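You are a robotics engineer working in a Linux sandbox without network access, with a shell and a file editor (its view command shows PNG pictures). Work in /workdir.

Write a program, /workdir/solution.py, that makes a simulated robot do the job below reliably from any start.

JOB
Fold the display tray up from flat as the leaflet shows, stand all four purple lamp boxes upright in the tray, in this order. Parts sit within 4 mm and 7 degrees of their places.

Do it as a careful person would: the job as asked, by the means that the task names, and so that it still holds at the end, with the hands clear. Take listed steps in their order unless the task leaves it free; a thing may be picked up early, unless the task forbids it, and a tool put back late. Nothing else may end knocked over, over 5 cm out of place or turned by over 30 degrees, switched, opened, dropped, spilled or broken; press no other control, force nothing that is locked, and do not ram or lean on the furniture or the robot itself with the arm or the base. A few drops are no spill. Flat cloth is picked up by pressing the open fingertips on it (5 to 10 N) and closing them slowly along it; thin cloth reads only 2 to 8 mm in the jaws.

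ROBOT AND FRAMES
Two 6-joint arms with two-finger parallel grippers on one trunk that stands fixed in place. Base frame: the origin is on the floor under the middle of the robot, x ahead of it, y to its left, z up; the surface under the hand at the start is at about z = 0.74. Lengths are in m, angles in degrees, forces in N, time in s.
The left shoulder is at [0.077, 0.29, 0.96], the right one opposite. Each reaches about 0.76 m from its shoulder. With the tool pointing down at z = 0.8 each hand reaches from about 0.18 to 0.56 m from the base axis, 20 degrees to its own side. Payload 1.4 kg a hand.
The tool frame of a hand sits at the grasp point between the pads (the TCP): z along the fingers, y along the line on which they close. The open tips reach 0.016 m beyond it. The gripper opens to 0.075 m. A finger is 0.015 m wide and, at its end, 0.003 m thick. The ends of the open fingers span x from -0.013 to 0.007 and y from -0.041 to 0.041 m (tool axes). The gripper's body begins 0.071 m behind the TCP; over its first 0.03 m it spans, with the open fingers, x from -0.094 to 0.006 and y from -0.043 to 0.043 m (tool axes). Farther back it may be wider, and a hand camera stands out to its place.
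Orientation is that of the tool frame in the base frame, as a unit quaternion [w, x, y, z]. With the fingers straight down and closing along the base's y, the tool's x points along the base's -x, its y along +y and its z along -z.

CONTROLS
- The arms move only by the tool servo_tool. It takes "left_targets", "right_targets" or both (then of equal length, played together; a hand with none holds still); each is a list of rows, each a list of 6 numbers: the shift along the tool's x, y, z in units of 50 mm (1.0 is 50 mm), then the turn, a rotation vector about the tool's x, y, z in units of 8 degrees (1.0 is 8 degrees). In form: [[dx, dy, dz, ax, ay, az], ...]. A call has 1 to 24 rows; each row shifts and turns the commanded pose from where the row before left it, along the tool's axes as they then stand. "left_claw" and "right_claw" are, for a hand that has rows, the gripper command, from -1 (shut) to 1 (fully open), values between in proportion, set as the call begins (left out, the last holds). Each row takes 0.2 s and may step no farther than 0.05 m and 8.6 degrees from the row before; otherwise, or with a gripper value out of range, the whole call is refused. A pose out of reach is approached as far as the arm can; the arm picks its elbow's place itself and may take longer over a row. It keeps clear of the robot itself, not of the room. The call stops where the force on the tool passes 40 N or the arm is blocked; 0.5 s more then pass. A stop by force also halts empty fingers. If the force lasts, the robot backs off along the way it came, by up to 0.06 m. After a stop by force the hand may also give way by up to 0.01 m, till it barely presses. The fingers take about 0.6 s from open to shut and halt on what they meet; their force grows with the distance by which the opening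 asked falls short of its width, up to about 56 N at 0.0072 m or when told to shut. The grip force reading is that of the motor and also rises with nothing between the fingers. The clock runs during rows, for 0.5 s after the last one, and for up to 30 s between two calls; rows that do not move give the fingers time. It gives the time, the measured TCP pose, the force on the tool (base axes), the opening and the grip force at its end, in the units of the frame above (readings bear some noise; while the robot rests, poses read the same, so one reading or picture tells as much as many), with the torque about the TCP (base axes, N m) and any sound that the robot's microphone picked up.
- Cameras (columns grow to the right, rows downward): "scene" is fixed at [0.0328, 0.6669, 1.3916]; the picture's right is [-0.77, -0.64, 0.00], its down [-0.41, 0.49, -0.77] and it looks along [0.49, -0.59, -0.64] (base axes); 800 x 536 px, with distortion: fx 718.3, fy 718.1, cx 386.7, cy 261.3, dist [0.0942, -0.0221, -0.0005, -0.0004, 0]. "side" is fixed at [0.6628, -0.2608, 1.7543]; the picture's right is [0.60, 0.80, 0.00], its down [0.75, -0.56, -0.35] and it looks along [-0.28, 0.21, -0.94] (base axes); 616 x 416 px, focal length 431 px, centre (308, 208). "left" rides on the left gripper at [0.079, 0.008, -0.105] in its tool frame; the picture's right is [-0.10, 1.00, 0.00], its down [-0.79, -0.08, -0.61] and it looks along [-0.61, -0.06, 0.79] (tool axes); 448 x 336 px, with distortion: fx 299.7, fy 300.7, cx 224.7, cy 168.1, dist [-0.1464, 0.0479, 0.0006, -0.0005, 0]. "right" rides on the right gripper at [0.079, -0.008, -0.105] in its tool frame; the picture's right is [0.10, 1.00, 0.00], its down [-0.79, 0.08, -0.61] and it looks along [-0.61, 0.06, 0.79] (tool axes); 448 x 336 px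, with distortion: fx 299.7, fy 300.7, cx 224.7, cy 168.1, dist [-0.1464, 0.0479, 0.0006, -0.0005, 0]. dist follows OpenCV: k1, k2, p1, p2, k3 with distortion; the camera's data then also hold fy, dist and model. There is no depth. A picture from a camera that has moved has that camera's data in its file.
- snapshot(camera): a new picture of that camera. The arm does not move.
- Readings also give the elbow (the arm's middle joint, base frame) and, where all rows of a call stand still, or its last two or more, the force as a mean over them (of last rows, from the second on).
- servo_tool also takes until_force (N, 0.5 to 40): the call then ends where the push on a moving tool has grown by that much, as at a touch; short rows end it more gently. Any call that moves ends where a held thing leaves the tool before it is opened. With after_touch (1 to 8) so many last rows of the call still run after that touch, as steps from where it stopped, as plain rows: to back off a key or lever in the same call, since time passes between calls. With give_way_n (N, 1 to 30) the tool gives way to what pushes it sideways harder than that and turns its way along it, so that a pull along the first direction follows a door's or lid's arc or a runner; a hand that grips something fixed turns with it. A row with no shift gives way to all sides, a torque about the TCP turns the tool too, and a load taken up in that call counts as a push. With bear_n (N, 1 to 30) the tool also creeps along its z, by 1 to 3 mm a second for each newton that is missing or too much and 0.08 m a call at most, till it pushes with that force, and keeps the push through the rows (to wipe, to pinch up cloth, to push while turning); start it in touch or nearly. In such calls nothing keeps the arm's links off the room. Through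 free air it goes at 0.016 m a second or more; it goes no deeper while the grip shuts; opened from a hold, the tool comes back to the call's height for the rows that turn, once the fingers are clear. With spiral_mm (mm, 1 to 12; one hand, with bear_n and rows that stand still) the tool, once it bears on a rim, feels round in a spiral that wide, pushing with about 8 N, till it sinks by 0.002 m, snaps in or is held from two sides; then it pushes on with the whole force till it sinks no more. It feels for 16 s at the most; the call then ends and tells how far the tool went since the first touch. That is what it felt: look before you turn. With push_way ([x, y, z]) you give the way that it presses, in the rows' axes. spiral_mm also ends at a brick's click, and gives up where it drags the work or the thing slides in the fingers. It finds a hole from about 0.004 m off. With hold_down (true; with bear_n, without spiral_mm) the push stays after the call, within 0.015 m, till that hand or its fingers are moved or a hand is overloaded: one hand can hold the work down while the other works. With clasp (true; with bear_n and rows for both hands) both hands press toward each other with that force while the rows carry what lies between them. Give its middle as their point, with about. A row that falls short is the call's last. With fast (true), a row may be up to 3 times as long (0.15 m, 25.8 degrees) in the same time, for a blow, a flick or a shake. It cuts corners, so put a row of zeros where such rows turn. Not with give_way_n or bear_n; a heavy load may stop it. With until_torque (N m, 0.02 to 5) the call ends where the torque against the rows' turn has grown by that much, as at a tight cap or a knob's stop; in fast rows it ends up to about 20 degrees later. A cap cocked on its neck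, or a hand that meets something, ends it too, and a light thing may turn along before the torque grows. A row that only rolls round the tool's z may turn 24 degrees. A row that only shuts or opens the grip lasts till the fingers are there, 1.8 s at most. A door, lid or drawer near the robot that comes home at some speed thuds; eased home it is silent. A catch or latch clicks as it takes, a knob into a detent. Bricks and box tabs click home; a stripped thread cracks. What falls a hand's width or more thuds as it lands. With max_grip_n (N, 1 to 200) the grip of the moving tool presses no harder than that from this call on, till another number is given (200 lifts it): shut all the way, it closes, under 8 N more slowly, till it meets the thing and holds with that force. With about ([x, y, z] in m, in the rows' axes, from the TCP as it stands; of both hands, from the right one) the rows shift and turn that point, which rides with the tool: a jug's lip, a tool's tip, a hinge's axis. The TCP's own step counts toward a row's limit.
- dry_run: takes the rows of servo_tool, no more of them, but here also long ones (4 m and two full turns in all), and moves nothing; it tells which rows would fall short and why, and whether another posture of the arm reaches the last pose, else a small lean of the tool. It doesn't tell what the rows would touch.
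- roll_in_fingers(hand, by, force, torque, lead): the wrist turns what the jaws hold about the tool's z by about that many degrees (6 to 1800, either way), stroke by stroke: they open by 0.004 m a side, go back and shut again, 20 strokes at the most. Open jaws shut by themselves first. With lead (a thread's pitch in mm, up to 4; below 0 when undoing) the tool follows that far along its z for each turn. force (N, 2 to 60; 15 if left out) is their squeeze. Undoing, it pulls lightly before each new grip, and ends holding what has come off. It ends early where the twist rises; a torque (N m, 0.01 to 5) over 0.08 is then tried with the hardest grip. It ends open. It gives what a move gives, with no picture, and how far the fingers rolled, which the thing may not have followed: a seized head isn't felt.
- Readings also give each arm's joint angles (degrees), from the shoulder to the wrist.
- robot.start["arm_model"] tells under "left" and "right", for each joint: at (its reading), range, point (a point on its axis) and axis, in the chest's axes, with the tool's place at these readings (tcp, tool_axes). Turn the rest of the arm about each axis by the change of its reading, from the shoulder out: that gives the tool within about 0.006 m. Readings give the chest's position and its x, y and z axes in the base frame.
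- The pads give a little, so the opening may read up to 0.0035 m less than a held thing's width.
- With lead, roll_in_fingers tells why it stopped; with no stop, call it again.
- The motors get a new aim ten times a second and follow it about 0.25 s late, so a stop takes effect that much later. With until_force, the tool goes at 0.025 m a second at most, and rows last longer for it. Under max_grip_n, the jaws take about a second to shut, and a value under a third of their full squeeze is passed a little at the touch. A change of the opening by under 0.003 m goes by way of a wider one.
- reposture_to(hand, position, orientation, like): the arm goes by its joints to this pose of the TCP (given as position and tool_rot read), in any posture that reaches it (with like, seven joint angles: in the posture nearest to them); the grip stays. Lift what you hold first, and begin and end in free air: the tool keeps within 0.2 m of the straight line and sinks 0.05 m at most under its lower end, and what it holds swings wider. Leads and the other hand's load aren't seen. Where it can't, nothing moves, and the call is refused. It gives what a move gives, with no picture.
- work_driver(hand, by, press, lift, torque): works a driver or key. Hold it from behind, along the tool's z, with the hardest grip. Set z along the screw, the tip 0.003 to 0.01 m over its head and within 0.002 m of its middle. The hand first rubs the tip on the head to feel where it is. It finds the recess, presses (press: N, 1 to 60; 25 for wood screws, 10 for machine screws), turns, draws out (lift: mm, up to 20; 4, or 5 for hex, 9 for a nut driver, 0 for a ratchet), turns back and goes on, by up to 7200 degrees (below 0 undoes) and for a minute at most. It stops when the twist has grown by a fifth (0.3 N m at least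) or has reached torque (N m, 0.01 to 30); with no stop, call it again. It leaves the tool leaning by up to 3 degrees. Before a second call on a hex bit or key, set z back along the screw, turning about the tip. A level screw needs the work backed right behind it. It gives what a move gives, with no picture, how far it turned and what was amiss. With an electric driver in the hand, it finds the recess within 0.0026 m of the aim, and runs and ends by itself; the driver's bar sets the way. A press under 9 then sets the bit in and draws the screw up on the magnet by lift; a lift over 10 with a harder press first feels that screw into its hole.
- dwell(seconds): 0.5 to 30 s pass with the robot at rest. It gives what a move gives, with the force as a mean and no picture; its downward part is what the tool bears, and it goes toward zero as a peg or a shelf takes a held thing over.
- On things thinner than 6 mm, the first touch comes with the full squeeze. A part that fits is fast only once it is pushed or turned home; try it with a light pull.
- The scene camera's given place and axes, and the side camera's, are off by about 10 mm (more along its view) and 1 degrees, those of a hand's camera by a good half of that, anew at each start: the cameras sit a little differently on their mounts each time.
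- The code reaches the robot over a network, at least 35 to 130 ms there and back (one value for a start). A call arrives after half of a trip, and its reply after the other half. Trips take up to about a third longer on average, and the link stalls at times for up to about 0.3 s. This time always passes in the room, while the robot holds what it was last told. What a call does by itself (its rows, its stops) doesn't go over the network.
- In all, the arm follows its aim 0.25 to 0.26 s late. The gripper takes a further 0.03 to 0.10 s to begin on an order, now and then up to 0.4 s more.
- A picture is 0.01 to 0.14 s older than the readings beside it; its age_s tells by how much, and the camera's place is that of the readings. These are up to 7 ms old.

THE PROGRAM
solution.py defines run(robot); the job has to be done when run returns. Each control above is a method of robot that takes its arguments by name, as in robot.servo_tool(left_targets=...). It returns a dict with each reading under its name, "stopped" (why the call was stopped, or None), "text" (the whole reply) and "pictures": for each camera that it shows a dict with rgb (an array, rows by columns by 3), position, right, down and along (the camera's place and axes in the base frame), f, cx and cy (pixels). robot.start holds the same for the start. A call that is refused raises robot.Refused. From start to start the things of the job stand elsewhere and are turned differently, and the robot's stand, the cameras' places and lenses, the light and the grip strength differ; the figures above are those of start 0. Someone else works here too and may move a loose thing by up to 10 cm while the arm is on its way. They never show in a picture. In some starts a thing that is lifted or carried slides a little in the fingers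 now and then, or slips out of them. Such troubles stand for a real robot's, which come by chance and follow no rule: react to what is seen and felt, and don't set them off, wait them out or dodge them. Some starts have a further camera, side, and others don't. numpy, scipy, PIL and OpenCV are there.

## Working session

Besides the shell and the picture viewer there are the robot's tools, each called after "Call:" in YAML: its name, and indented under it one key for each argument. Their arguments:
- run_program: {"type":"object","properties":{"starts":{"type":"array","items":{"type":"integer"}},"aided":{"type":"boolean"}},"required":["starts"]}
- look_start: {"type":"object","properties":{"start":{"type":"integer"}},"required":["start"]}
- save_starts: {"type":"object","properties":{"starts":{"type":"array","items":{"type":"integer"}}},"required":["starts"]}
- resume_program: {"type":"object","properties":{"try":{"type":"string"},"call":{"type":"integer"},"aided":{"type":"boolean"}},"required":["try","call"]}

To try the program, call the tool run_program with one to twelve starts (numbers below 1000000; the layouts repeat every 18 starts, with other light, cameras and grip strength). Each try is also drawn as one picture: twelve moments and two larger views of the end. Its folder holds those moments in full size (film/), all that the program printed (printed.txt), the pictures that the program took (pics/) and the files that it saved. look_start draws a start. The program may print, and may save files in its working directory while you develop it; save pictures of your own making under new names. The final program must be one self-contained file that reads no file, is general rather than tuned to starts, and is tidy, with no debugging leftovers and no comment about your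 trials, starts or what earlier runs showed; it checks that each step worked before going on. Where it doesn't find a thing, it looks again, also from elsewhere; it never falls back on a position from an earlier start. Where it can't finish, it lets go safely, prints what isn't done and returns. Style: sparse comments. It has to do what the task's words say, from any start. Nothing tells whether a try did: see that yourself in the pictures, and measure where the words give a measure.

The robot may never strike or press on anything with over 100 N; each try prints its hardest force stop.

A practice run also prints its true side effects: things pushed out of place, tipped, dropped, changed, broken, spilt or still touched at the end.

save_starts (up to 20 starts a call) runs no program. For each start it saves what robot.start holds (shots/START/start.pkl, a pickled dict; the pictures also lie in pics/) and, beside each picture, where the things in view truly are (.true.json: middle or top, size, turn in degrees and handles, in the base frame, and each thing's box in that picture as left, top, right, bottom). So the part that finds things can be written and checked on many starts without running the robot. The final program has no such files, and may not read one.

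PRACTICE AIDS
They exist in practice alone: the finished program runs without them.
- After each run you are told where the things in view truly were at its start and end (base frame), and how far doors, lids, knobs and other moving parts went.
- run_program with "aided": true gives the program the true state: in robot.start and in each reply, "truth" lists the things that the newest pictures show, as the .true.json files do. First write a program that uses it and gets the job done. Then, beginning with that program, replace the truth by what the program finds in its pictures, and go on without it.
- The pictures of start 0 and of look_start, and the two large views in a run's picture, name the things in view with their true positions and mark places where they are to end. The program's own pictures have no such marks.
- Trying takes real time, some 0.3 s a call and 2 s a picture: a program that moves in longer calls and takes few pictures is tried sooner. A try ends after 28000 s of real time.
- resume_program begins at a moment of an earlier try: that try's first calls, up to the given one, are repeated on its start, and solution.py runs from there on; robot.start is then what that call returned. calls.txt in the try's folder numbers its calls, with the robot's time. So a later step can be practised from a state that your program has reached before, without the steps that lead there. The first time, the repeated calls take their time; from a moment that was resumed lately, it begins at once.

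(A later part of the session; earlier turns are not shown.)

```bash
cd /workdir/src; cat s3_room.py
```

```text
# ---------------------------------------------------------------- the table and the boxes

SIDE, TALL, GRIP_DEPTH = 0.054, 0.097, 0.018
INNER_END, RIM = 0.1173, 0.056
CELL = 0.005
GRID = np.stack(np.meshgrid(np.arange(0.1, 0.8, CELL), np.arange(-0.7, 0.7, CELL), indexing="ij"), axis=-1)


def level(xy, height):
    return np.concatenate([xy, np.full_like(xy[..., :1], TABLE + height)], axis=-1)


def cell(image, xy):
    return sample(np.float32(image), ((xy - GRID[0, 0]) / CELL)[..., ::-1])


def locate_boxes(views, count, known=()):
    """Roughly where boxes stand: columns that show purple in some pictures and green in none."""
    purple, found = [view.purple.copy() for view in views], list(known)
    block = np.array(list(product((-0.045, 0.045), (-0.045, 0.045), (-0.005, TALL + 0.015))))
    columns = [[view.project(level(GRID, z)) for z in (0.012, 0.035, 0.06, 0.085)] for view in views]
    shown = sum(sample(np.abs(view.card) + view.purple, uv) for view, own in zip(views, columns) for uv in own)
    against = sum(sample(view.table + 0.3 * (view.card > 0), uv) for view, own in zip(views, columns) for uv in own)
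    while len(found) < len(known) + count:
        for (view, mask), box in product(zip(views, purple), found):
            corners = placed(block, box)
            if ((corners - view.p) @ view.R)[:, 2].min() > 0.03:
                cv2.fillConvexPoly(mask, cv2.convexHull(view.project(corners).astype(np.int32)), 0)
        votes = sum(sample(mask, uv) for mask, own in zip(purple, columns) for uv in own)
        score = cv2.blur(np.float32((votes - against) / (shown + 3)), (7, 7))
        trace("box score %.2f" % score.max(), GRID.reshape(-1, 2)[score.argmax()])  #D
        if score.max() < 0.1:
            break
        found.append(np.r_[GRID.reshape(-1, 2)[score.argmax()], 0])
    return found[len(known):]


def find_face(view, near, span, height=TALL, half=(SIDE / 2, SIDE / 2), turns=np.arange(0, 90, 7.5)):
    """A box's upper face, a purple patch of known size: how well it shows (0 to 1), and its place."""
    ring = np.array([p for t in np.linspace(-0.85, 0.85, 10) for s in (-1, 1) for p in ((t, s), (s, t))])
    weights = np.repeat(np.float32([1, -1]) / len(ring), len(ring))

    def points(margin):
        return np.vstack([np.c_[ring * np.add(half, d), np.full(len(ring), height)] for d in (-margin, margin)])

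    score, near = view.search(view.purple, points(0.003), weights, near, span, 0.003, turns)
    soft = cv2.GaussianBlur(view.purple, (0, 0), 1.5)
    return score, view.search(soft, points(0.0015), weights, near, 0.004, 0.0007, np.arange(-6, 6.1, 1.5))[1]


def grip_pose(box, yaw, lean, lift=0.0, back=0.0):
    """The hand on an upright box, or drawn back from it along the fingers."""
    R = down(yaw, lean)
    return above(box, TALL - GRIP_DEPTH + lift) - back * R[:, 2], R


def grip_slack(side, xy, yaw, lean):
    return min(slack(side, grip_pose(xy, yaw, lean, lift=0.012)), slack(side, grip_pose(xy, yaw, lean, back=0.06)))


class Bench:
    """Where the table has been seen free, and where the boxes stand: loose ones, and those in the tray."""

    def __init__(self, tray):
        self.tray, self.seen, self.boxes, self.filled = tray, np.zeros(GRID.shape[:2], bool), [], []

    def in_tray(self, along):
        return np.r_[placed(np.array([0, along, 0]), self.tray.place)[:2], self.tray.place[2]]

    def stowed(self):
        return [self.in_tray(along) for along in self.filled]

    def slot(self, side):
        """Where along the tray a box from this side is let down, and where it is then slid to."""
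        stops = sorted([-INNER_END - SIDE / 2, *self.filled, INNER_END + SIDE / 2])
        low, high = max(zip(stops, stops[1:]), key=lambda gap: gap[1] - gap[0])
        tight = high - SIDE if side > 0 else low + SIDE
        play = min(0.011, (high - low) / 2 - SIDE)
        return tight - side * play, tight - side * (play if len(self.filled) == 3 else 0.001)

    def note(self, view):
        self.seen |= (view.at(view.table, level(GRID, 0)) > 0.9) & (length(GRID - view.p[:2]) < 0.55)

    def front_edge(self):
        middle = self.seen[:, np.abs(GRID[0, :, 1]) < 0.25].mean(axis=1)
        return GRID[np.argmax(middle > 0.4 * middle.max()), 0, 0]

    def room(self):
        """How far each cell is from anything that is not table: its edges, the leaflet, what is still unseen."""
        free = self.seen | (outside(GRID, self.tray.place, (WALL_EDGE, FLAP_EDGE)) < 0.015)
        for box in self.boxes:
            free |= length(GRID - box[:2]) < 0.045
        free = cv2.morphologyEx(np.uint8(free), cv2.MORPH_CLOSE, np.ones((5, 5)))
        return cv2.distanceTransform(np.pad(free, 1), cv2.DIST_L2, 5)[1:-1, 1:-1] * CELL

    def distance(self, xy, but=None):
        others = [box for box in self.boxes if box is not but] + self.stowed()
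        return np.min([length(xy - box[:2]) for box in others], axis=0)

    def crowding(self, box, xy, yaw, lean):
        """How far the open fingers or the camera would reach into other boxes."""
        p, R = grip_pose(xy, yaw, lean)
        parts = [(p + R @ [x, y, 0], 0.008) for x in (-0.015, 0.005) for y in (-0.046, 0.046)]
        for spot, size in (([0.079, 0, -0.105], 0.03), ([-0.07, 0.02, -0.095], 0.035), ([-0.07, -0.02, -0.095], 0.035)):
            parts += [(p + R @ spot, size)] * int((p + R @ spot)[2] < TABLE + TALL + size)
        return max(0, *(0.038 + size - self.distance(point[:2], box) for point, size in parts))

    def lane(self, box, goal):
        """A way for a carried box, straight or by one turning point, no higher than it need be: rows of x, y, lift."""
        vias = np.vstack([(box[:2] + goal) / 2, GRID[::6, ::6].reshape(-1, 2)])
        t = np.linspace(0, 1, 16)[:, None, None]
        lanes = np.concatenate([box[:2] + t * (vias - box[:2]), vias + t[1:] * (goal - vias)])
        rim = RIM if self.tray.angle("wall", FRONT) > 45 else 0
        lifts = np.maximum((self.distance(lanes, box) < 0.088) * (TALL + 0.006),
                           (outside(lanes, self.tray.place, (CREASE, END)) < 0.06) * rim)
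        astray = np.maximum(0, 0.045 - cell(self.room(), lanes)).mean(axis=0)
        best = np.argmin(length(vias - box[:2]) + length(vias - goal) + 4 * lifts.max(axis=0) + 100 * astray)
        lifts = np.lib.stride_tricks.sliding_window_view(np.pad(lifts[:, best], 1), 3).max(axis=1)
        return np.c_[lanes[:, best], lifts + 0.016]


class Carrier:
    """One hand taking up one upright box, and carrying it."""

    def __init__(self, box, hand, yaw, lean):
        self.box, self.hand, self.yaw, self.lean = box, hand, yaw, lean
        self.offset, self.trim, self.sight = np.zeros(3), np.zeros(3), None

    def pose(self, xy, yaw, lift):
        p, R = grip_pose(xy, yaw, self.lean, lift)
        return p + turn(z=yaw) @ self.offset + self.trim, R

    def position(self, height=0.0):
        """Where the held box's axis is, this far above its foot."""
        (p, R), (q, Q) = self.hand.pose, grip_pose((0, 0), 0, self.lean)
        return p + R @ Q.T @ (above((0, 0), height) - q - self.offset)

    def holds(self):
        return abs(self.hand.width - SIDE) < 0.006

    def take(self):
        hand, goal = self.hand, grip_pose(self.box, self.yaw, self.lean)
        hand.go(goal, step=0.015, wait=1)
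        if length(hand.pose[0] - goal[0]) < 0.012:
            hand.go(width=0, wait=3, max_grip_n=25)
            if self.holds():
                view = hand.view()
                score, place = find_face(view, self.box, 0.016)
                if score > 0.3:
                    self.box[:] = place
                    self.offset = turn(z=-self.yaw) @ (hand.pose[0] - grip_pose(self.box, self.yaw, self.lean)[0])
                    lid = placed(np.array(list(product((-0.02, 0.02), (-0.02, 0.02), [TALL]))), self.box)
                    u, v, w, h = cv2.boundingRect(np.maximum(view.project(lid), 0).astype(np.int32))
                    self.sight = np.array([u, v]), view.light[v:v + h, u:u + w]
                    trace_box(None, "took %.2f" % score, self.box, self.offset * 1000, hand.width)  #D
                    return True
        self.leave()
        return False

    def steady(self):
        """Whether the box's lid still shows where it did when the box was taken."""
        if not self.holds():
            return False
        corner, lid = self.sight
        _, likeness, _, at = cv2.minMaxLoc(cv2.matchTemplate(self.hand.view().light, lid, cv2.TM_CCOEFF_NORMED))
        trace_box(None, "steady %.2f %s" % (likeness, at - corner), np.r_[self.position(TALL / 2)[:2], self.yaw], "z %.3f" % self.position(TALL / 2)[2])  #D
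        return likeness > 0.5 and length(at - corner) < 7

    def carry(self, lane, yaw):
        """The box's place is kept up to date in case it gets away."""
        way = [self.pose(row, heading, row[2]) for row, heading in zip(lane, np.linspace(self.yaw, yaw, len(lane)))]
        keep = [0, *(i for i in range(1, len(lane) - 1) if i % 3 == 0 or np.ptp(lane[i - 1:i + 2, 2])), -1]
        done = self.hand.go(*[way[i] for i in keep], step=0.025, wait=1)
        self.box[:], self.yaw = (*self.position()[:2], yaw), yaw
        return done and self.holds()

    def reach(self, xy, lift):
        """A slow move, of which the soft arm's miss is taken off the next; False if something is in the way."""
        done = self.hand.go(self.pose(xy, self.yaw, lift), step=0.01, wait=1)
        miss = above(xy, lift) - self.position()
        self.trim[:2] = np.clip(self.trim[:2] + 0.8 * miss[:2], -0.008, 0.008)
        self.box[:2] = self.position()[:2]
        trace_box(None, "reach %.3f" % lift, self.box, (miss * 1000).round(1))  #D
        return done and self.holds() and miss[2] > -0.008

    def set_down(self, xy, floor=0.0):
        if self.holds():
            self.hand.go(self.pose(xy, self.yaw, floor + 0.008), step=0.02)
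            self.reach(xy, floor - 0.004)
        self.leave()

    def leave(self):
        self.hand.go(width=OPEN, wait=3, max_grip_n=200)
        p, R = self.hand.pose
        self.hand.go((p - 0.06 * R[:, 2] + 0.015 * UP, R), step=0.02, wait=1)
```

```bash
cd /workdir/src; cat s4_fold.py
```

```text
# ---------------------------------------------------------------- folding

def blank_sides(start, goal):
    """For each end of the blank, the side from which it must be pushed."""
    ahead, spin = local(goal[:2], np.r_[start[:2], (start[2] + goal[2]) / 2])[0], np.radians(goal[2] - start[2])
    return {side: BACK if ahead < side * spin * 0.075 else FRONT for side in (1, -1)}


def push_blank(rig, start, goal):
    """Slides the blank with a fingertip in a notch at each end, between flap and ear."""
    sides, sideways, rots = blank_sides(start, goal), local(goal[:2], start)[1], {}

    def notch(hand, place, gap=0.0):
        finger = np.abs(turn(z=place[2]).T @ rots.get(hand, down()))[:2, :2] @ [0.0075, 0.003]
        x, y = np.array([0.047, EAR_END + 0.006 * (sideways * hand.side > 0)]) + finger + gap
        return placed(np.array([x * sides[hand.side], y * hand.side, 0]), place)

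    def stage(place, force, gap=0.0, lift=0.0, sliding=0.0):
        poses = {}
        for hand in rig.hands:
            way = notch(hand, goal) - notch(hand, start)
            push = force * (sliding * way / max(length(way), 0.02) - UP)
            poses[hand] = hand.at(notch(hand, place, gap) + lift * UP + lag[hand], rots[hand], push)
        return poses

    def play(*stages, **args):
        rig.play({hand: [poses[hand] for poses in stages] for hand in rig.hands}, **args)

    lag = {hand: np.zeros(3) for hand in rig.hands}
    for hand in rig.hands:
        ends = [notch(hand, place) + 0.03 * UP for place in (start, goal)]
        rots[hand] = max((down(bearing(hand.side, sum(ends) / 2), lean) for lean in range(0, 55, 5)),
                         key=lambda R: min(4, *(slack(hand.side, (end - R @ TIP, R)) for end in ends)))
    rig.travel(stage(start, 0, 0.008, 0.02), width=0, max_grip_n=200)
    play(stage(start, 0, 0.008), stage(start, 4, 0.008), step=0.008)
    trace_drag(rig, {hand: notch(hand, start, 0.008) for hand in rig.hands}, [angles(R @ down().T) for R in rots.values()], sides)  #D
    play(*[stage(place, 4, sliding=0.7) for place in np.linspace(start, goal, 6)], step=0.012, wait=1)
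    trace_drag(rig, {hand: notch(hand, goal) for hand in rig.hands})  #D
    for hand in rig.hands:
        p, R = hand.pose
        lag[hand] = np.clip(notch(hand, goal) - p - R @ TIP, -0.02, 0.02) * [1, 1, 0]
    play(stage(goal, 4, sliding=0.7), wait=1)
    trace_drag(rig, {hand: notch(hand, goal) for hand in rig.hands})  #D
    lag = {hand: np.zeros(3) for hand in rig.hands}
    play(stage(goal, 2, 0.004), stage(goal, 0, 0.008, 0.015), stage(goal, 0, 0.008, 0.09), step=0.02)


class LongWall:
    """Raises the front or the back wall with the left hand."""
    ALONG = 0.09

    def __init__(self, hand, k):
        self.hand, self.k, self.level, self.work, self.missed = hand, k, -2.0, None, False
        self.crease, self.slant = np.array([k * CREASE, self.ALONG, CARD / 2]), 25 if k == FRONT else 10

    def rot(self, lean):
        return turn(y=-self.k * lean) @ down(-90, self.slant)

    def lean(self):
        return -self.k * angles(self.work.rot() @ self.rot(0).T)[1]

    def inner_tip(self, width):
        return TIP + [0.004, -self.k * (width / 2 + 0.001), 0]

    def share(self):
        """From -1 with all the push on the outer fingertip to 1 with all on the inner one."""
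        force, moment = self.work.load()
        return self.k * moment[1] / max(force[2], 4) / (self.hand.width / 2 + 0.001)

    def raise_from(self, place, angle):
        flat, self.missed = angle < 7 or (self.missed and angle < 15), False
        self.work, self.slant = Work(self.hand, place), 5 if flat else 25 if self.k == FRONT else 10
        if flat:
            self.break_crease()
        elif angle < 55:
            self.scoop()
        else:
            self.overfold(angle)
        self.hand.go(self.work.at(self.work.point() + 0.06 * UP, self.work.rot()))

    def break_crease(self):
        """One fingertip pins the wall's root while the other catches its edge, and the hand rocks it up."""
        hand, work, lean = self.hand, self.work, -3
        middle = np.array([self.k * 0.072 + 0.002, self.ALONG, 0.002])

        def press(*forces, **args):
            hand.go(*[work.at(middle, self.rot(lean), -f * UP) for f in forces], **args)

        def rock(force, *leans, **args):
            hand.go(*[work.at(root, self.rot(lean + a), -force * UP, tip) for a in leans], **args)

        hand.travel(work.at(middle + 0.02 * UP, self.rot(lean)), 0.09, width=0.07, max_grip_n=200)
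        press(3, step=0.008)
        middle[:2] = work.point()[:2]
        press(6, 9, 12)
        trace_work(work, "land", "lean %.1f sh %.1f" % (self.lean(), self.share()))  #D
        while self.share() < 0 and lean < 8:
            lean += 1.2 if self.share() < -0.7 else 0.6
            press(12)
        self.level = lean
        lean -= 0.4
        press(12, width=0.054)
        trace_work(work, "cl", "level %.1f lean %.1f sh %.1f" % (self.level, self.lean(), self.share()))  #D
        middle[:2] = work.point()[:2]
        press(15, 19, 23)
        while self.share() < 0.6 and lean < self.level + 1.5:
            lean += 0.5
            press(23)
        hand.go(wait=2, width=0, max_grip_n=12)
        trace_work(work, "sq", "lean %.1f sh %.1f" % (self.lean(), self.share()))  #D
        tip = self.inner_tip(hand.width)
        root = np.r_[work.point(tip)[:2], 0.002]
        rock(22, 3, 9, 16)
        trace_work(work, "rock")  #D
        if hand.width > 0.044:
            rock(22, 24, 32, 39, wait=2)
            trace_work(work, "rock")  #D
            rock(10, 29, 22, 16)
        hand.go(work.at(root + 0.004 * UP, self.rot(lean + 16), spot=tip), width=0.072, wait=1, max_grip_n=200)

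    def scoop(self):
        """The inner fingertip holds the floor down while the outer one closes under the wall."""
        hand, work, R = self.hand, self.work, self.rot(self.level)
        tip, foot = self.inner_tip(0.072), self.crease + [-self.k * 0.011, 0, 0.001]
        hand.travel(work.at(foot + 0.012 * UP, R, spot=tip), 0.09, width=0.072, max_grip_n=200)
        hand.go(work.at(foot + 0.004 * UP, R, spot=tip), *[work.at(foot, R, -f * UP, tip) for f in (3, 6)])
        trace_work(work, "land")  #D
        hand.go(width=0, wait=3)
        trace_work(work, "close")  #D
        self.missed = hand.width < 0.001
        if not self.missed:
            start, crease, flat = self.lean(), self.crease.copy(), hand.width < 0.004
            if flat:
                crease[0] = work.point()[0]
            spot = TIP + work.rot().T @ (crease - work.point())
            top = self.level + 45 if flat else start + 38
            self.swing(crease, spot, start, top, start if flat else top - 18, 3 * flat)
        hand.go(width=0.072, wait=2)

    def overfold(self, angle):
        """Card springs back, so the wall is held well past upright for a while."""
        hand, work, start = self.hand, self.work, self.level + 2.5
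        out = max(0.012, 0.053 * np.cos(np.radians(angle)))
        grip = np.array([self.k * (CREASE + out / 2), self.ALONG, 0.022])
        hand.travel(work.at(grip, self.rot(start)), 0.09, width=out + 0.03, max_grip_n=200)
        hand.go(work.at([self.k * 0.048, *grip[1:]], self.rot(start)), width=0, wait=2)
        trace_work(work, "close")  #D
        if hand.width > 0.001:
            spot = TIP + work.rot().T @ ((self.crease - work.point()) * [0, 1, 1])
            self.swing(self.crease, spot, start, start + 50, start, 20)
        hand.go(width=0.04, wait=2)

    def swing(self, crease, spot, start, top, end, seconds):
        hand, work = self.hand, self.work
        most = 10 if seconds > 10 else 6
        hand.go(*[work.at(crease, self.rot(a), -min(most, 3 + 2 * i) * UP, spot)
                  for i, a in enumerate(np.linspace(start, top, 8))], wait=1)
        if seconds:
            hand.rig.dwell(seconds)
        trace_work(work, "held", "lean %.1f" % self.lean())  #D
        hand.go(*[work.at(crease, self.rot(a), -3 * UP, spot) for a in np.linspace(top, end, 2 + int((top - end) / 8))[1:]])


class Holder:
    """A hand that grips a long wall, keeps it upright and holds the tray down by it."""
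    R = down(-90, 20)

    def __init__(self, work, k):
        self.hand, self.k, self.work, self.pressed = work.hand, k, work, False
        self.grip = np.array([k * CREASE, 0.035, 0.018])

    def take(self, press):
        hand, work = self.hand, self.work
        hand.travel(work.at(self.grip + [self.k * 0.008, 0, 0], self.R), 0.1, width=0.06, max_grip_n=200)
        hand.go(work.at(self.grip, self.R), width=0, wait=2)
        self.grip[2] = work.point()[2]
        if not self.holds():
            return False
        if press:
            hand.go(*self.pressing())
        self.pressed = press
        trace_work(work, "hold")  #D
        return True

    def shift(self, goal):
        start = np.r_[self.work.origin[:2], angles(self.work.axes @ self.work.mirror)[2]]
        way = [Work(self.hand, place).at(self.grip + 0.002 * UP, self.R) for place in np.linspace(start, goal, 5)]
        self.hand.go(*way, step=0.012, wait=1)
        self.work = Work(self.hand, goal)

    def holds(self):
        return 0.001 < self.hand.width < 0.005

    def pressing(self):
        return [self.work.at(self.grip, self.R, -f * UP) for f in (0, 7, 14, 20)]

    def about(self, pivot, swing, force):
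        return self.work.at(pivot, swing @ self.R, force * UP, TIP + self.R.T @ (pivot - self.grip))

    def tip_up(self):
        """Lifts the tray's other end."""
        self.hand.go(*self.pressing()[::-1], self.about(np.array([self.grip[0], END, 0]), turn(x=-8), 2), step=0.01)
        trace_work(self.work, "tilt")  #D

    def release(self, lean=14):
        """Leans the wall in before letting go, so that it springs back to upright."""
        hand, work = self.hand, self.work
        if self.holds():
            crease = np.r_[self.grip[:2], CARD / 2]
            hand.go(*self.pressing()[:0:-1] * self.pressed, self.about(crease, turn(y=-self.k * lean), -5),
                    work.at(self.grip, self.R, -2 * UP))
        hand.go(width=0.045, wait=1)
        hand.go(work.at(self.grip + [0, 0.03, 0.1], self.R))
        trace_work(work, "released")  #D


def sweep_ear(work, k):
    """The shut fingers push an ear round its crease, past square."""
    hand, R, spot = work.hand, down(-90, 35), TIP - [0.011, 0, 0]

    def at(angle, force=0.0, z=0.027, gap=0.0):
        c, s = np.cos(np.radians(angle)), np.sin(np.radians(angle))
        push, touch = np.array([-k * c, -s, 0]), np.array([k * (0.047 - 0.027 * s), EAR_HINGE + 0.027 * c, z])
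        return work.at(touch - (abs(c) * 0.009 + s * 0.003 + 0.002 + gap) * push, R, force * push, spot)

    hand.travel(at(0, gap=0.018), 0.09, width=0, max_grip_n=200)
    hand.go(*[at(a, 1.5 + a / 60) for a in (0, 20, 40, 60, 80, 100, 120, 138)], step=0.012)
    hand.rig.dwell(15)
    trace_work(work, "ear held")  #D
    hand.go(*[at(a) for a in (110, 85, 65)], at(65, z=0.085, gap=0.01), step=0.02)


def roll_end(work, holder):
    """Lifts an end flap, rolls it over the ears and pinches it till its tab clicks."""
    hand, rig, x = work.hand, work.hand.rig, -0.005

    def tilted(lean):
        return turn(x=-lean) @ down()

    def under(angle, lean, force):
        a, e = np.radians([angle, 110 - lean])
        point = [x, END + 0.002 + 0.114 * np.cos(a) - 0.028 * np.cos(e), 0.0015 + 0.114 * np.sin(a) - 0.028 * np.sin(e)]
        return work.at(point, tilted(lean), force * np.array([0, -np.sin(a + 0.6), np.cos(a + 0.6)]))

    def push(y, z, inward, downward):
        return work.at([x, y, z], down(), [0, -inward, -downward], TIP - [0, 0.025, 0])

    def astride(y, z, force):
        return work.at([x, y, z], down(), -force * UP)

    hand.travel(work.at([x, 0.26, 0.09], tilted(25)), width=0, max_grip_n=200)
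    hand.go(work.at([x, 0.26, 0.014], tilted(45)))
    holder.tip_up()
    hand.go(work.at([x, 0.222, 0.014], tilted(45)), step=0.02)
    rig.play({hand: [under(24, 45, 1), under(28, 45, 1), under(32, 44, 1.5), under(36, 42, 1.5)],
              holder.hand: holder.pressing()}, step=0.015)
    trace_work(work, "lift")  #D
    hand.go(under(48, 34, 2), under(60, 24, 2), under(72, 12, 2), step=0.015)
    trace_work(work, "raise")  #D
    hand.go(push(0.14, 0.088, 2, 0), width=0.05, step=0.015)
    for point in ((0.115, 0.088, 3, 0), (0.097, 0.078, 3, 2), (0.086, 0.062, 2, 3), (0.085, 0.045, 0, 4)):
        hand.go(push(*point), step=0.01)
        trace_work(work, "roll")  #D
    clicks = rig.clicks
    for y, z, width in ((0.113, 0.028, 0.034), (0.12, 0.02, 0.022)):
        hand.go(astride(y, z, 4), width=width, step=0.01)
        trace_work(work, "tuck")  #D
    for width in (0.013, 0.006):
        hand.go(astride(0.12, 0.026, 2), width=width, wait=3)
    trace_work(work, "clamp")  #D
    # Gripped lightly, the fingers slide down the outer wall and draw the inner one into its slot.
    for grip in (7, 10, 5, 13):
        hand.go(astride(0.12, 0.03, 0), width=0.013, wait=2, max_grip_n=200)
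        hand.go(width=0, wait=2, max_grip_n=grip)
        for force in (18, 25, 30, 34):
            if rig.clicks == clicks and work.point()[2] > 0.014:
                hand.go(astride(0.12, 0.026, force), wait=1)
                trace_work(work, "drag", grip, force, rig.last[hand.name + "_gripper_force"])  #D
        hand.go(astride(0.12, 0.018, 2))
        if rig.clicks > clicks:
            break
    hand.go(width=0.04, wait=2, max_grip_n=200)
    hand.go(astride(0.12, 0.1, 0))
    trace_work(work, "off")  #D
    return rig.clicks > clicks


def seat_top(work):
    hand, R, spot = work.hand, down(-90), TIP - [0.003, 0, 0]
    hand.travel(work.at([0, 0.122, 0.066], R, spot=spot), 0.09, width=0, max_grip_n=200)
    hand.go(*[work.at([0, 0.122, 0.055], R, -f * UP, spot) for f in (0, 4, 8, 14, 20, 26)], step=0.008, wait=3)
    trace_work(work, "seat")  #D
    hand.go(work.at([0, 0.122, 0.09], R, spot=spot), step=0.02)
```

```bash
cd /workdir/src; cat s5_job.py
```

```text
# ---------------------------------------------------------------- the job

SURVEY = ((0.22, 0.19, 0.26, 0, 0), (0.22, 0.43, 0.26, 0, 0), (0.42, 0.45, 0.29, 0, 15),
          (0.43, 0.2, 0.29, 0, 15), (0.33, 0.28, 0.26, -90, 0))
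WIDER_SURVEY = ((0.24, 0.22, 0.26, -90, -15), (0.24, 0.36, 0.26, 90, 0), (0.44, 0.38, 0.24, 70, 0),
                (0.5, 0.3, 0.24, 0, 10), (0.48, 0.22, 0.22, -90, 0))
LOOKOUTS = (((0, 0.16, 0.125), -90), ((-0.03, 0.2, 0.2), -60), ((0.03, 0.24, 0.24), -90))


class Job:
    def __init__(self, robot):
        self.rig = Rig(robot)
        self.tray = Tray(self.rig.hands)
        self.bench = Bench(self.tray)
        self.front_place = self.work_place = None

    def steps(self):
        return (("finding the blank and the boxes", self.find_things),
                ("clearing room to work", self.clear_room),
                ("raising the front wall", lambda: self.raise_wall(FRONT, self.front_place)),
                ("raising the back wall", lambda: self.raise_wall(BACK, self.work_place)),
                ("turning in the ears", self.turn_ears),
                ("locking the end walls", self.lock_ends),
                ("squaring the walls", self.square_walls),
                ("standing the boxes in the tray", self.fill))

    # -- looking

    def survey(self, stations):
        views = []
        for x, y, z, yaw, lean in stations:
            self.rig.travel({hand: (above((x, y * hand.side), z), down(yaw * hand.side, lean))
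                             for hand in self.rig.hands}, 0.18, width=OPEN, wait=2, max_grip_n=200)
            views += [hand.view() for hand in self.rig.hands]
        return views

    def find_things(self):
        views = []
        for stations in (SURVEY, WIDER_SURVEY):
            views += self.survey(stations)
            for hand in self.rig.hands:
                hand.mount = find_mount([view for view in views if view.hand is hand])
            for view in views:
                view.settle()
            ranked = sorted(((*self.tray.discover(view), view) for view in views), key=lambda entry: -entry[0])
            trace("discover", [(int(s), p) for s, p, _ in ranked[:4]])  #D
            self.tray.state[Tray.PLACE] = ranked[0][1]
            self.tray.touched(0.05)
            sightings = 0
            for score, place, view in ranked:
                if score > 100 and length((place - self.tray.place)[:2]) < 0.05:
                    view.settle()
                    sightings += self.tray.observe(view, span=0.05)
            for view in views:
                view.settle()
                self.bench.note(view)
            self.bench.boxes = locate_boxes(views, 4)
            if sightings and len(self.bench.boxes) == 4 and all(hand.mount for hand in self.rig.hands):
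                break
        else:
            raise Unfinished("they don't all show in the pictures")
        edge = self.bench.front_edge()
        self.work_place = np.array([max(0.37, edge + 0.1), 0, 0])
        wall = LongWall(self.rig.left, FRONT)
        for yaw in range(0, 30, 5):
            reach = -(turn(z=yaw) @ [-0.107, wall.ALONG, 0])[0]
            self.front_place = np.array([max(0.36, edge + 0.03 + reach), 0, yaw])
            R = turn(z=yaw) @ wall.rot(50)
            if slack(1, (placed(wall.crease, self.front_place) - 0.038 * R[:, 2], R)) > 0:
                break
        trace("edge", edge, self.front_place, self.work_place)  #D

    def glimpse(self, hand, point, yaw, lean, unsure=()):
        work = Work(hand, self.tray.place)
        poses = [work.at(point, down(*angles)) for angles in product((yaw, -45, 0), (lean, 20, 35))]
        hand.travel(max(poses, key=lambda pose: min(slack(hand.side, pose), 2)), width=OPEN, wait=2, max_grip_n=200)
        view = hand.view()
        self.bench.note(view)
        return self.tray.observe(view, unsure)

    def look(self, hand, *unsure, holding=False):
        """A fresh look at the tray from above the hand's own end, or failing that from elsewhere."""
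        if not holding:
            hand.other.rest()
        for point, yaw in LOOKOUTS:
            if self.glimpse(hand, point, yaw, 10 * holding, unsure):
                return Work(hand, self.tray.place)
        raise Unfinished("the tray doesn't show in the pictures")

    # -- moving the blank

    def bring_to(self, goal, tolerance):
        for _ in range(6):
            if length((self.tray.place - goal) * [1, 0.5, 0.004]) < tolerance:
                return
            if self.tray.angle("wall", FRONT) > 55:
                holder = self.hold(self.rig.left, FRONT, press=False)
                holder.shift(goal)
                self.let_go(holder)
            else:
                push_blank(self.rig, self.tray.place, goal)
            self.tray.state[Tray.PLACE] = goal
            self.tray.touched(0.03)
            self.look(self.rig.left)
        raise Unfinished("the tray won't slide to where the hands can work on it")

    # -- moving boxes

    def elbow_room(self, xy):
        """How far a box standing here is from where the blank and the hands will pass; below zero it is in the way."""
        beside_front = np.r_[placed(np.array([0, 0.14, 0]), self.front_place)[:2], self.front_place[2]]
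        gaps = [outside(xy, self.work_place, (0.175, 0.33)), outside(xy, self.work_place, (0.165, 0.485)),
                outside(xy, beside_front, (0.175, 0.19))]
        for place in np.linspace(self.tray.place, self.front_place, 6):
            gaps.append(outside(xy, place, (WALL_EDGE, FLAP_EDGE)) - 0.055)
            for side, k in blank_sides(self.tray.place, self.front_place).items():
                tip = placed(np.array([0.06 * k, 0.18 * side, 0]), place)[:2]
                gaps.append(length(xy - tip) - 0.14)
        return np.min(gaps, axis=0)

    def spots(self, box, cost):
        """Goals for a box on free table, the cheapest first."""
        spots = GRID[::3, ::3].reshape(-1, 2)
        costs = (cost(spots) + 100 * np.maximum(0, 0.055 - cell(self.bench.room(), spots))
                 + 100 * np.maximum(0, 0.1 - self.bench.distance(spots, box))
                 + 6 * np.maximum(0, length(np.abs(spots) - (0.06, 0.3)) - 0.5))
        return lambda hand: [(costs[i], spots[i], bearing(hand.side, spots[i]), 55) for i in np.argsort(costs)[:40]]

    def plan_carry(self, box, goals):
        """The hand, grip and goal that cost least. goals(hand) lists (cost, place, yaw of the hand, most lean)."""
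        plans = []
        for hand in self.rig.hands:
            ahead, ends = bearing(hand.side, box), goals(hand)
            for quarter, lean in product(range(-2, 3), (-25, -12, 0, 12, 25, 35, 45, 55)):
                yaw = ahead + (box[2] - ahead + 45) % 90 - 45 + 90 * quarter
                spare = grip_slack(hand.side, box, yaw, lean)
                if spare < 0:
                    continue
                own = 0.003 * abs(lean - 12) + 0.03 * max(0, 8 - spare) + 30 * self.bench.crowding(box, box, yaw, lean)
                for cost, xy, end_yaw, most in ends:
                    if lean <= most and grip_slack(hand.side, xy, end_yaw, lean) > 2:
                        total = own + cost + 0.0005 * abs(end_yaw - yaw) + 30 * self.bench.crowding(box, xy, end_yaw, lean)
                        plans.append((total, Carrier(box, hand, yaw, lean), xy, end_yaw))
                        break
        for _, carrier, xy, end_yaw in sorted(plans, key=lambda plan: plan[0]):
            way = [grip_pose(at, yaw, carrier.lean, back=back)
                   for at, yaw in ((box, carrier.yaw), (xy, end_yaw)) for back in (0.06, 0)]
            if min(box[0], xy[0]) > 0.3 or carrier.hand.clears_trunk(*way):
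                return carrier, xy, end_yaw
        raise Unfinished("a box stands out of reach")

    def pick(self, box, goals):
        """Looks at a box from close by till the hand is squarely over it, and takes it. None if it isn't there."""
        hand = self.rig.left if box[1] > 0 else self.rig.right
        yaw = bearing(hand.side, box)
        pose = max((grip_pose(box, yaw, lean, back=0.11) for lean in (0, 12, 25, 35, 45)),
                   key=lambda pose: min(3, slack(hand.side, pose), (pose[0][0] - 0.2) * 100))
        plan = None
        for _ in range(4):
            hand.other.rest()
            hand.travel(pose, 0.125, width=OPEN, wait=2, max_grip_n=200)
            view = hand.view()
            self.bench.note(view)
            score, place = find_face(view, box, 0.04)
            trace_box(self, "face %.2f" % score, place)  #D
            if score < 0.45:
                return None
            box[:] = place
            if plan:
                carrier, twist = plan[0], (place[2] - plan[0].yaw + 45) % 90 - 45
                carrier.yaw += twist
                if abs(twist) < 8 and length(grip_pose(box, carrier.yaw, carrier.lean, back=0.06)[0] - pose[0]) < 0.012:
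                    return plan if carrier.take() else None
            plan = self.plan_carry(box, goals)
            hand, pose = plan[0].hand, grip_pose(box, plan[0].yaw, plan[0].lean, back=0.06)
            trace("plan", hand.name, "yaw %.0f lean %.0f" % (plan[0].yaw, plan[0].lean), plan[1:])  #D
        return None

    def find_boxes(self):
        views, wanted = [], 4 - len(self.bench.filled)
        for stations in (SURVEY, WIDER_SURVEY):
            views += self.survey(stations)
            self.bench.boxes = locate_boxes(views, wanted, self.bench.stowed())
            if len(self.bench.boxes) == wanted:
                return
        raise Unfinished("a box doesn't show in the pictures")

    def put_on_table(self, carrier, xy, yaw):
        box = carrier.box
        if carrier.holds():
            carrier.carry(self.bench.lane(box, xy), yaw)
        carrier.set_down(box[:2].copy())
        score, place = find_face(carrier.hand.view(), box, 0.03)
        trace_box(self, "parked %.2f" % score, place)  #D
        box[:] = place
        if score < 0.45:
            self.find_boxes()

    def park(self, box):
        plan = self.pick(box, self.spots(box, lambda xy: length(xy - box[:2]) + 30 * np.maximum(0, 0.012 - self.elbow_room(xy))))
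        if plan:
            self.put_on_table(*plan)
        else:
            self.find_boxes()

    def clear_room(self):
        for _ in range(10):
            in_the_way = [box for box in self.bench.boxes if self.elbow_room(box[:2]) < 0]
            if not in_the_way:
                self.look(self.rig.right)
                self.look(self.rig.left)
                if all(self.elbow_room(box[:2]) > -0.01 for box in self.bench.boxes):
                    return
            else:
                self.park(max(in_the_way, key=lambda box: box[0] + abs(box[1])))
        raise Unfinished("boxes are still in the way")

    # -- folding

    def raise_wall(self, k, place):
        hand = self.rig.left
        wall = LongWall(hand, k)
        for _ in range(12):
            angle = self.tray.angle("wall", k)
            self.bring_to(place, 0.014 if angle < 7 else 0.03)
            wall.raise_from(self.tray.place, angle)
            self.tray.touched()
            if k == BACK:
                self.tray.expect(("wall", FRONT), self.tray.angle("wall", FRONT))
            self.tray.expect(("wall", k), 15 if angle < 7 else 70)
            self.look(hand, ("wall", k))
            if self.tray.angle("wall", k) > 78:
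                return
        raise Unfinished("it won't stay up")

    def hold(self, hand, k, press=True):
        for _ in range(3):
            holder = Holder(self.look(hand), k)
            held = holder.take(press)
            self.tray.touched(0.006)
            self.tray.expect(("wall", k), 90)
            if held:
                return holder
            holder.release()
        raise Unfinished("the wall can't be gripped")

    def let_go(self, holder):
        holder.release()
        self.tray.touched(0.006)
        self.tray.expect(("wall", holder.k), 84)

    def turn_ears(self):
        for hand, k in product(self.rig.hands, (BACK, FRONT)):
            holder = self.hold(hand.other, k)
            sweep_ear(self.look(hand, holding=True), k)
            self.tray.expect(("ear", k, hand.side), 85, 10)
            self.tray.touched(0.003)
            self.look(hand, holding=True)
            hand.rest()
            self.let_go(holder)

    def lock_ends(self):
        for hand in self.rig.hands[::-1]:
            holder = self.hold(hand.other, FRONT)
            clicked = roll_end(self.look(hand, holding=True), holder)
            for name in ("outer", "top", "inner"):
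                self.tray.expect((name, hand.side), 90, 3)
            self.tray.touched(0.003)
            if not clicked:
                hand.view()  #D
                raise Unfinished("a tab didn't click")
            hand.rest()
            self.let_go(holder)

    def square_walls(self):
        hand = self.rig.left
        for k in (BACK, FRONT):
            for attempt in range(4):
                self.look(hand, ("wall", k))
                if abs(self.tray.angle("wall", k) - 90.5) < 3.5:
                    break
                self.let_go(self.hold(hand, k))
            else:
                raise Unfinished("a long wall won't stay upright")
        for hand in self.rig.hands:
            seat_top(self.look(hand))
            self.tray.touched(0.003)

    # -- filling

    def fill(self):
        for _ in range(16):
            self.stow(min(self.bench.boxes, key=lambda box: length(box[:2] - self.tray.place[:2])))
            if len(self.bench.filled) == 4:
                return
        raise Unfinished(f"only {len(self.bench.filled)} of the four are in")

    def stow(self, box):
        """Takes a box to the tray or, if it can only be gripped at too much of a slant for that, nearer to it."""
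        bench, tray = self.bench, self.tray
        self.look(self.rig.left if box[1] > 0 else self.rig.right)
        nearer = self.spots(box, lambda xy: 1 + length(np.abs(xy) - (0.4, 0.3)) + 0.2 * length(xy - box[:2])
                            + 100 * np.maximum(0, 0.09 - outside(xy, tray.place, (CREASE, END))))
        plan = self.pick(box, lambda hand: [(0, bench.in_tray(bench.slot(hand.side)[0])[:2],
                                             tray.place[2] - 90 * hand.side, 25), *nearer(hand)])
        if not plan:
            return self.find_boxes()
        carrier, xy, yaw = plan
        home = box[:2].copy(), carrier.yaw
        if outside(xy, tray.place, (CREASE, END)) > 0:
            return self.put_on_table(*plan)
        lane = bench.lane(box, xy)
        if not (carrier.carry(lane, yaw) and self.let_down(carrier, lane[-1, 2])):
            return self.put_on_table(carrier, *home)
        tray.touched(0.004)
        score, place = find_face(carrier.hand.view(), box, 0.012, TALL + CARD, turns=(-4, 0, 4))
        trace_box(self, "stowed %.2f" % score, place, local(place[:2], tray.place), local(box[:2], tray.place))  #D
        bench.boxes = [other for other in bench.boxes if other is not box]
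        bench.filled.append(local(box[:2], tray.place)[1])

    def let_down(self, carrier, lift):
        """Lowers a box into its slot by stages, so that it can't come down hard on a rim or a neighbour."""
        bench, side = self.bench, carrier.hand.side
        self.glimpse(carrier.hand.other, (0, 0.31, 0.17), -90, 12)
        entry, goal = (bench.in_tray(along)[:2] for along in bench.slot(side))
        if length(entry - carrier.box[:2]) > 0.015 or not carrier.steady():
            return False
        stages = [lift, *(z for z in (TALL + 0.01, TALL - 0.012, RIM + 0.008, RIM - 0.016, 0.012) if z < lift)]
        if not (all(carrier.reach(entry, z) for z in stages) and carrier.reach(goal, 0.008)):
            if carrier.holds():
                carrier.reach(entry, lift)
            return False
        carrier.reach(goal, CARD - 0.004)
        carrier.leave()
        return True

    def withdraw(self):
        for hand in self.rig.hands:
            hand.go(width=OPEN, wait=3, max_grip_n=200)
        for hand in self.rig.hands:
            hand.rest()


def run(robot):
    job = Job(robot)
    steps = job.steps()
    steps = trace_start(job, steps)  #D
    for i, (task, step) in enumerate(steps):
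        try:
            trace_step(job, task)  #D
            step()
        except (Unfinished, robot.Refused) as why:
            print(f"Stopped while {task}: {why}. Not done: {', '.join(name for name, _ in steps[i:])}.")
            break
    trace_step(job, "end")  #D
    job.withdraw()
```

```bash
cd /workdir/src; cat dbg.py build.py lg.sh sub.py; ls ../runs/045_start3 ../dev; nproc
```

```text
# ================================================================ development only
import pickle, base64, zlib, sys
np.set_printoptions(precision=3, suppress=True, linewidth=220)
DEV = dict(calls=0, t=0, truth={}, boxes=[], shots=[], job=None)
def trace(*a): print('%d/%.0f' % (DEV['calls'], DEV['t']), *a, file=open('log.txt', 'a'))
def note_truth(r):
    boxes = [x for x in r.get('truth') or [] if x['name'].startswith('purple')]
    DEV['boxes'] = boxes
    for x in r.get('truth') or []:
        if x['name'].startswith('display'): DEV['truth'][x['name'][13:]] = x
def short(name): return ''.join(w[0] for w in name.split())
def truth_line():
    T = DEV['truth']
    if '' not in T: return ''
    t = T['']
    return '| ' + ' '.join('%s=%.0f' % (short(k), x['now']) for k, x in sorted(T.items()) if k and abs(x['now']) > 1.5) + ' T%s' % [*t['centre'][:2], round((t['yaw'] + 180) % 180 - 90), t['tilt']]
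PLAIN = ('stopped', 'text', 'position', 'tool_rot', 'wrist_force', 'mean force', '_moment', 'grip_width', 'gripper_force', 'joint angles', 'elbow', 'allow a turn', 'chest', 'truth', 'pictures', 'stops so far')
def trace_reply(rig):
    r = rig.last; DEV['calls'] += 1; DEV['t'] = r['t']; note_truth(r)
    for k in r:
        if k != 't' and not any(w in k for w in PLAIN): trace('  EXTRA', k, str(r[k])[:200])
    if r['stopped']: trace('  STOP', r['stopped'][:150])
def trace_reach(hand, point, R, spot):
    s = slack(hand.side, (point - R @ spot, R)); f = sys._getframe(2)
    names = []
    while f and len(names) < 3: names.append(f.f_code.co_name); f = f.f_back
    if s < -1.5 and 'look' not in names: trace('  REACH %.0f' % s, hand.name, names, solve(hand.side, (point - R @ spot, R))[0].round())
def label(name):
    side = {1: 'l', -1: 'r'}; k = {1: 'b', -1: 'f'}
    return k[name[1]] + 'w' if name[0] == 'wall' else side[name[2]] + k[name[1]] + 'e' if name[0] == 'ear' else side[name[1]] + {'outer': 'ow', 'top': 'wt', 'inner': 'iw'}[name[0]]
def trace_fit(tray, view, state, surprise, hits, share, moved):
    est = ' '.join('%s=%.0f' % (label(n), a) for n, a in zip(tray.shape.names[1:], state[21:]) if abs(a) > 1.5)
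    trace('fit', view.hand.name[0], 'sur %.0f hits %d sh %.2f%s' % (surprise, hits, share, ' MOVED' * (moved > .01)), est, '[%.3f %.3f %.1f]' % tuple(state[18:21]), truth_line())
def trace_work(work, tag, *more):
    h = work.hand
    trace(tag, h.name[0], (work.point() * 1000).round(1), 'F', (-work.load()[0]).round().astype(int), 'w %.1f' % (h.width * 1000), *more, truth_line())
def trace_drag(rig, goals, *more):
    trace('drag', [((h.pose[0] + h.pose[1] @ TIP - g) * 1000).round() for h, g in goals.items()], *more, truth_line())
def trace_dry(text):
    DEV['calls'] += 1; trace('dry', text[:300].replace('\n', ' '))
def trace_box(job, tag, place, *more):
    near = sorted(DEV['boxes'], key=lambda b: length(np.array(b['centre'][:2]) - place[:2]))[:1]
    trace(tag, place, *more, *['err %s yaw %.0f z %.3f tilt %s' % (((place[:2] - b['centre'][:2]) * 1000).round(1), (place[2] - b['yaw'] + 45) % 90 - 45, b['centre'][2], b['tilt']) for b in near])
def job_state(job):
    return dict(tray=(job.tray.state, job.tray.doubt), mounts=[h.mount for h in job.rig.hands], bench={k: v for k, v in job.bench.__dict__.items() if k != 'tray'}, truth=DEV['truth'], calls=DEV['calls'],
                rest={k: v for k, v in job.__dict__.items() if k not in ('rig', 'tray', 'bench')})
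def trace_step(job, task):
    trace('=====', task, truth_line(), *[h.errors.round(1) for h in job.rig.hands])
    pickle.dump(job_state(job), open('ck_%s.pkl' % '_'.join(task.split()[:3]), 'wb')); pickle.dump(DEV['shots'], open('shots.pkl', 'wb'))
def traced_view(self):
    r = self.rig.robot.snapshot(camera=self.name); DEV['calls'] += 1; note_truth(r); job = DEV['job']; pic = r['pictures'][self.name]
    DEV['shots'].append(dict(call=DEV['calls'], hand=self.name, reading=self.reading, width=self.width, pic={k: v for k, v in pic.items() if k != 'rgb'}, state=job.tray.state.copy(), doubt=job.tray.doubt.copy(),
                             mount=self.mount, truth=dict(DEV['truth']), boxes=DEV['boxes'], by=[sys._getframe(i).f_code.co_name for i in (1, 2)]))
    return View(pic, self)
Hand.view = traced_view
def trace_start(job, steps):
    DEV['job'] = job; note_truth(job.rig.last)
    if RESUME:
        s = pickle.loads(zlib.decompress(base64.b64decode(RESUME)))
        job.tray.state, job.tray.doubt = s['tray']; job.bench.__dict__.update(s['bench']); job.__dict__.update(s['rest']); DEV['truth'] = {**s['truth'], **DEV['truth']}; DEV['calls'] = s['calls']
        for h, m in zip(job.rig.hands, s['mounts']): h.mount, h.errors = m, job.tray.state[job.tray.slots[h]]
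    return HOOK(job, steps[FIRST:LAST])
def HOOK(job, steps): return steps
import sys, base64, zlib, re
# build.py final | build.py dev [first last [checkpoint [hook]]]
src = ''.join(open('/workdir/src/%s.py' % n).read() for n in ('s1_arm', 's2_see', 's3_room', 's4_fold', 's5_job'))
a = sys.argv[1:] + [None] * 5
if a[0] == 'final':
    src = ''.join(l for l in src.splitlines(True) if not l.rstrip().endswith('#D'))
else:
    ck = base64.b64encode(zlib.compress(open(a[3], 'rb').read())).decode() if a[3] and a[3] != '-' else ''
    src += open('/workdir/src/dbg.py').read() + 'FIRST, LAST, RESUME = %s, %s, %r\n' % (a[1] or 0, a[2] or 99, ck) + (open(a[4]).read() if a[4] else '')
compile(src, 'solution.py', 'exec'); open('/workdir/solution.py', 'w').write(src); print(len(src.splitlines()), 'lines')
#!/bin/bash
# lg.sh run [from-pattern] [exclude-regex]
sed -n "/${2:-=====}/,\$p" /workdir/runs/$1/log.txt | grep -v -E "${3:-^NOTHING}" | sed -E 's/ [lr](be|fe|ow|iw|wt)=(88|89|90|91)//g; s/T\[/[/' | cut -c1-${W:-190}
def sub(f,a,b,n=1):
    s=open(f).read(); assert s.count(a)>=1,(f,a); open(f,'w').write(s.replace(a,b) if n==0 else s.replace(a,b,n))
def cut(f,a,b,new):
    s=open(f).read(); i=s.index(a); j=s.index(b,i) if b else len(s); open(f,'w').write(s[:i]+new+s[j:])
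../dev:
a1.py
a2.py
a3.py
a4.py
b1.py
b2.py
b3.py
b4.py
b5.py
b6.py
c1.py
c2.py
c3.py
e1.py
e10.py
e2.py
e3.py
e4.py
e5.py
e6.py
e7.py
e8.py
e9.py
ends.py
lib0.py
lib1.py
model.py
mont.py
show.sh
vis.py
wall.py

../runs/045_start3:
calls.txt
ck_clearing_room_to.pkl
ck_end.pkl
ck_finding_the_blank.pkl
ck_raising_the_front.pkl
film
film.png
log.txt
pics
printed.txt
shots.pkl
solution.py
2
```

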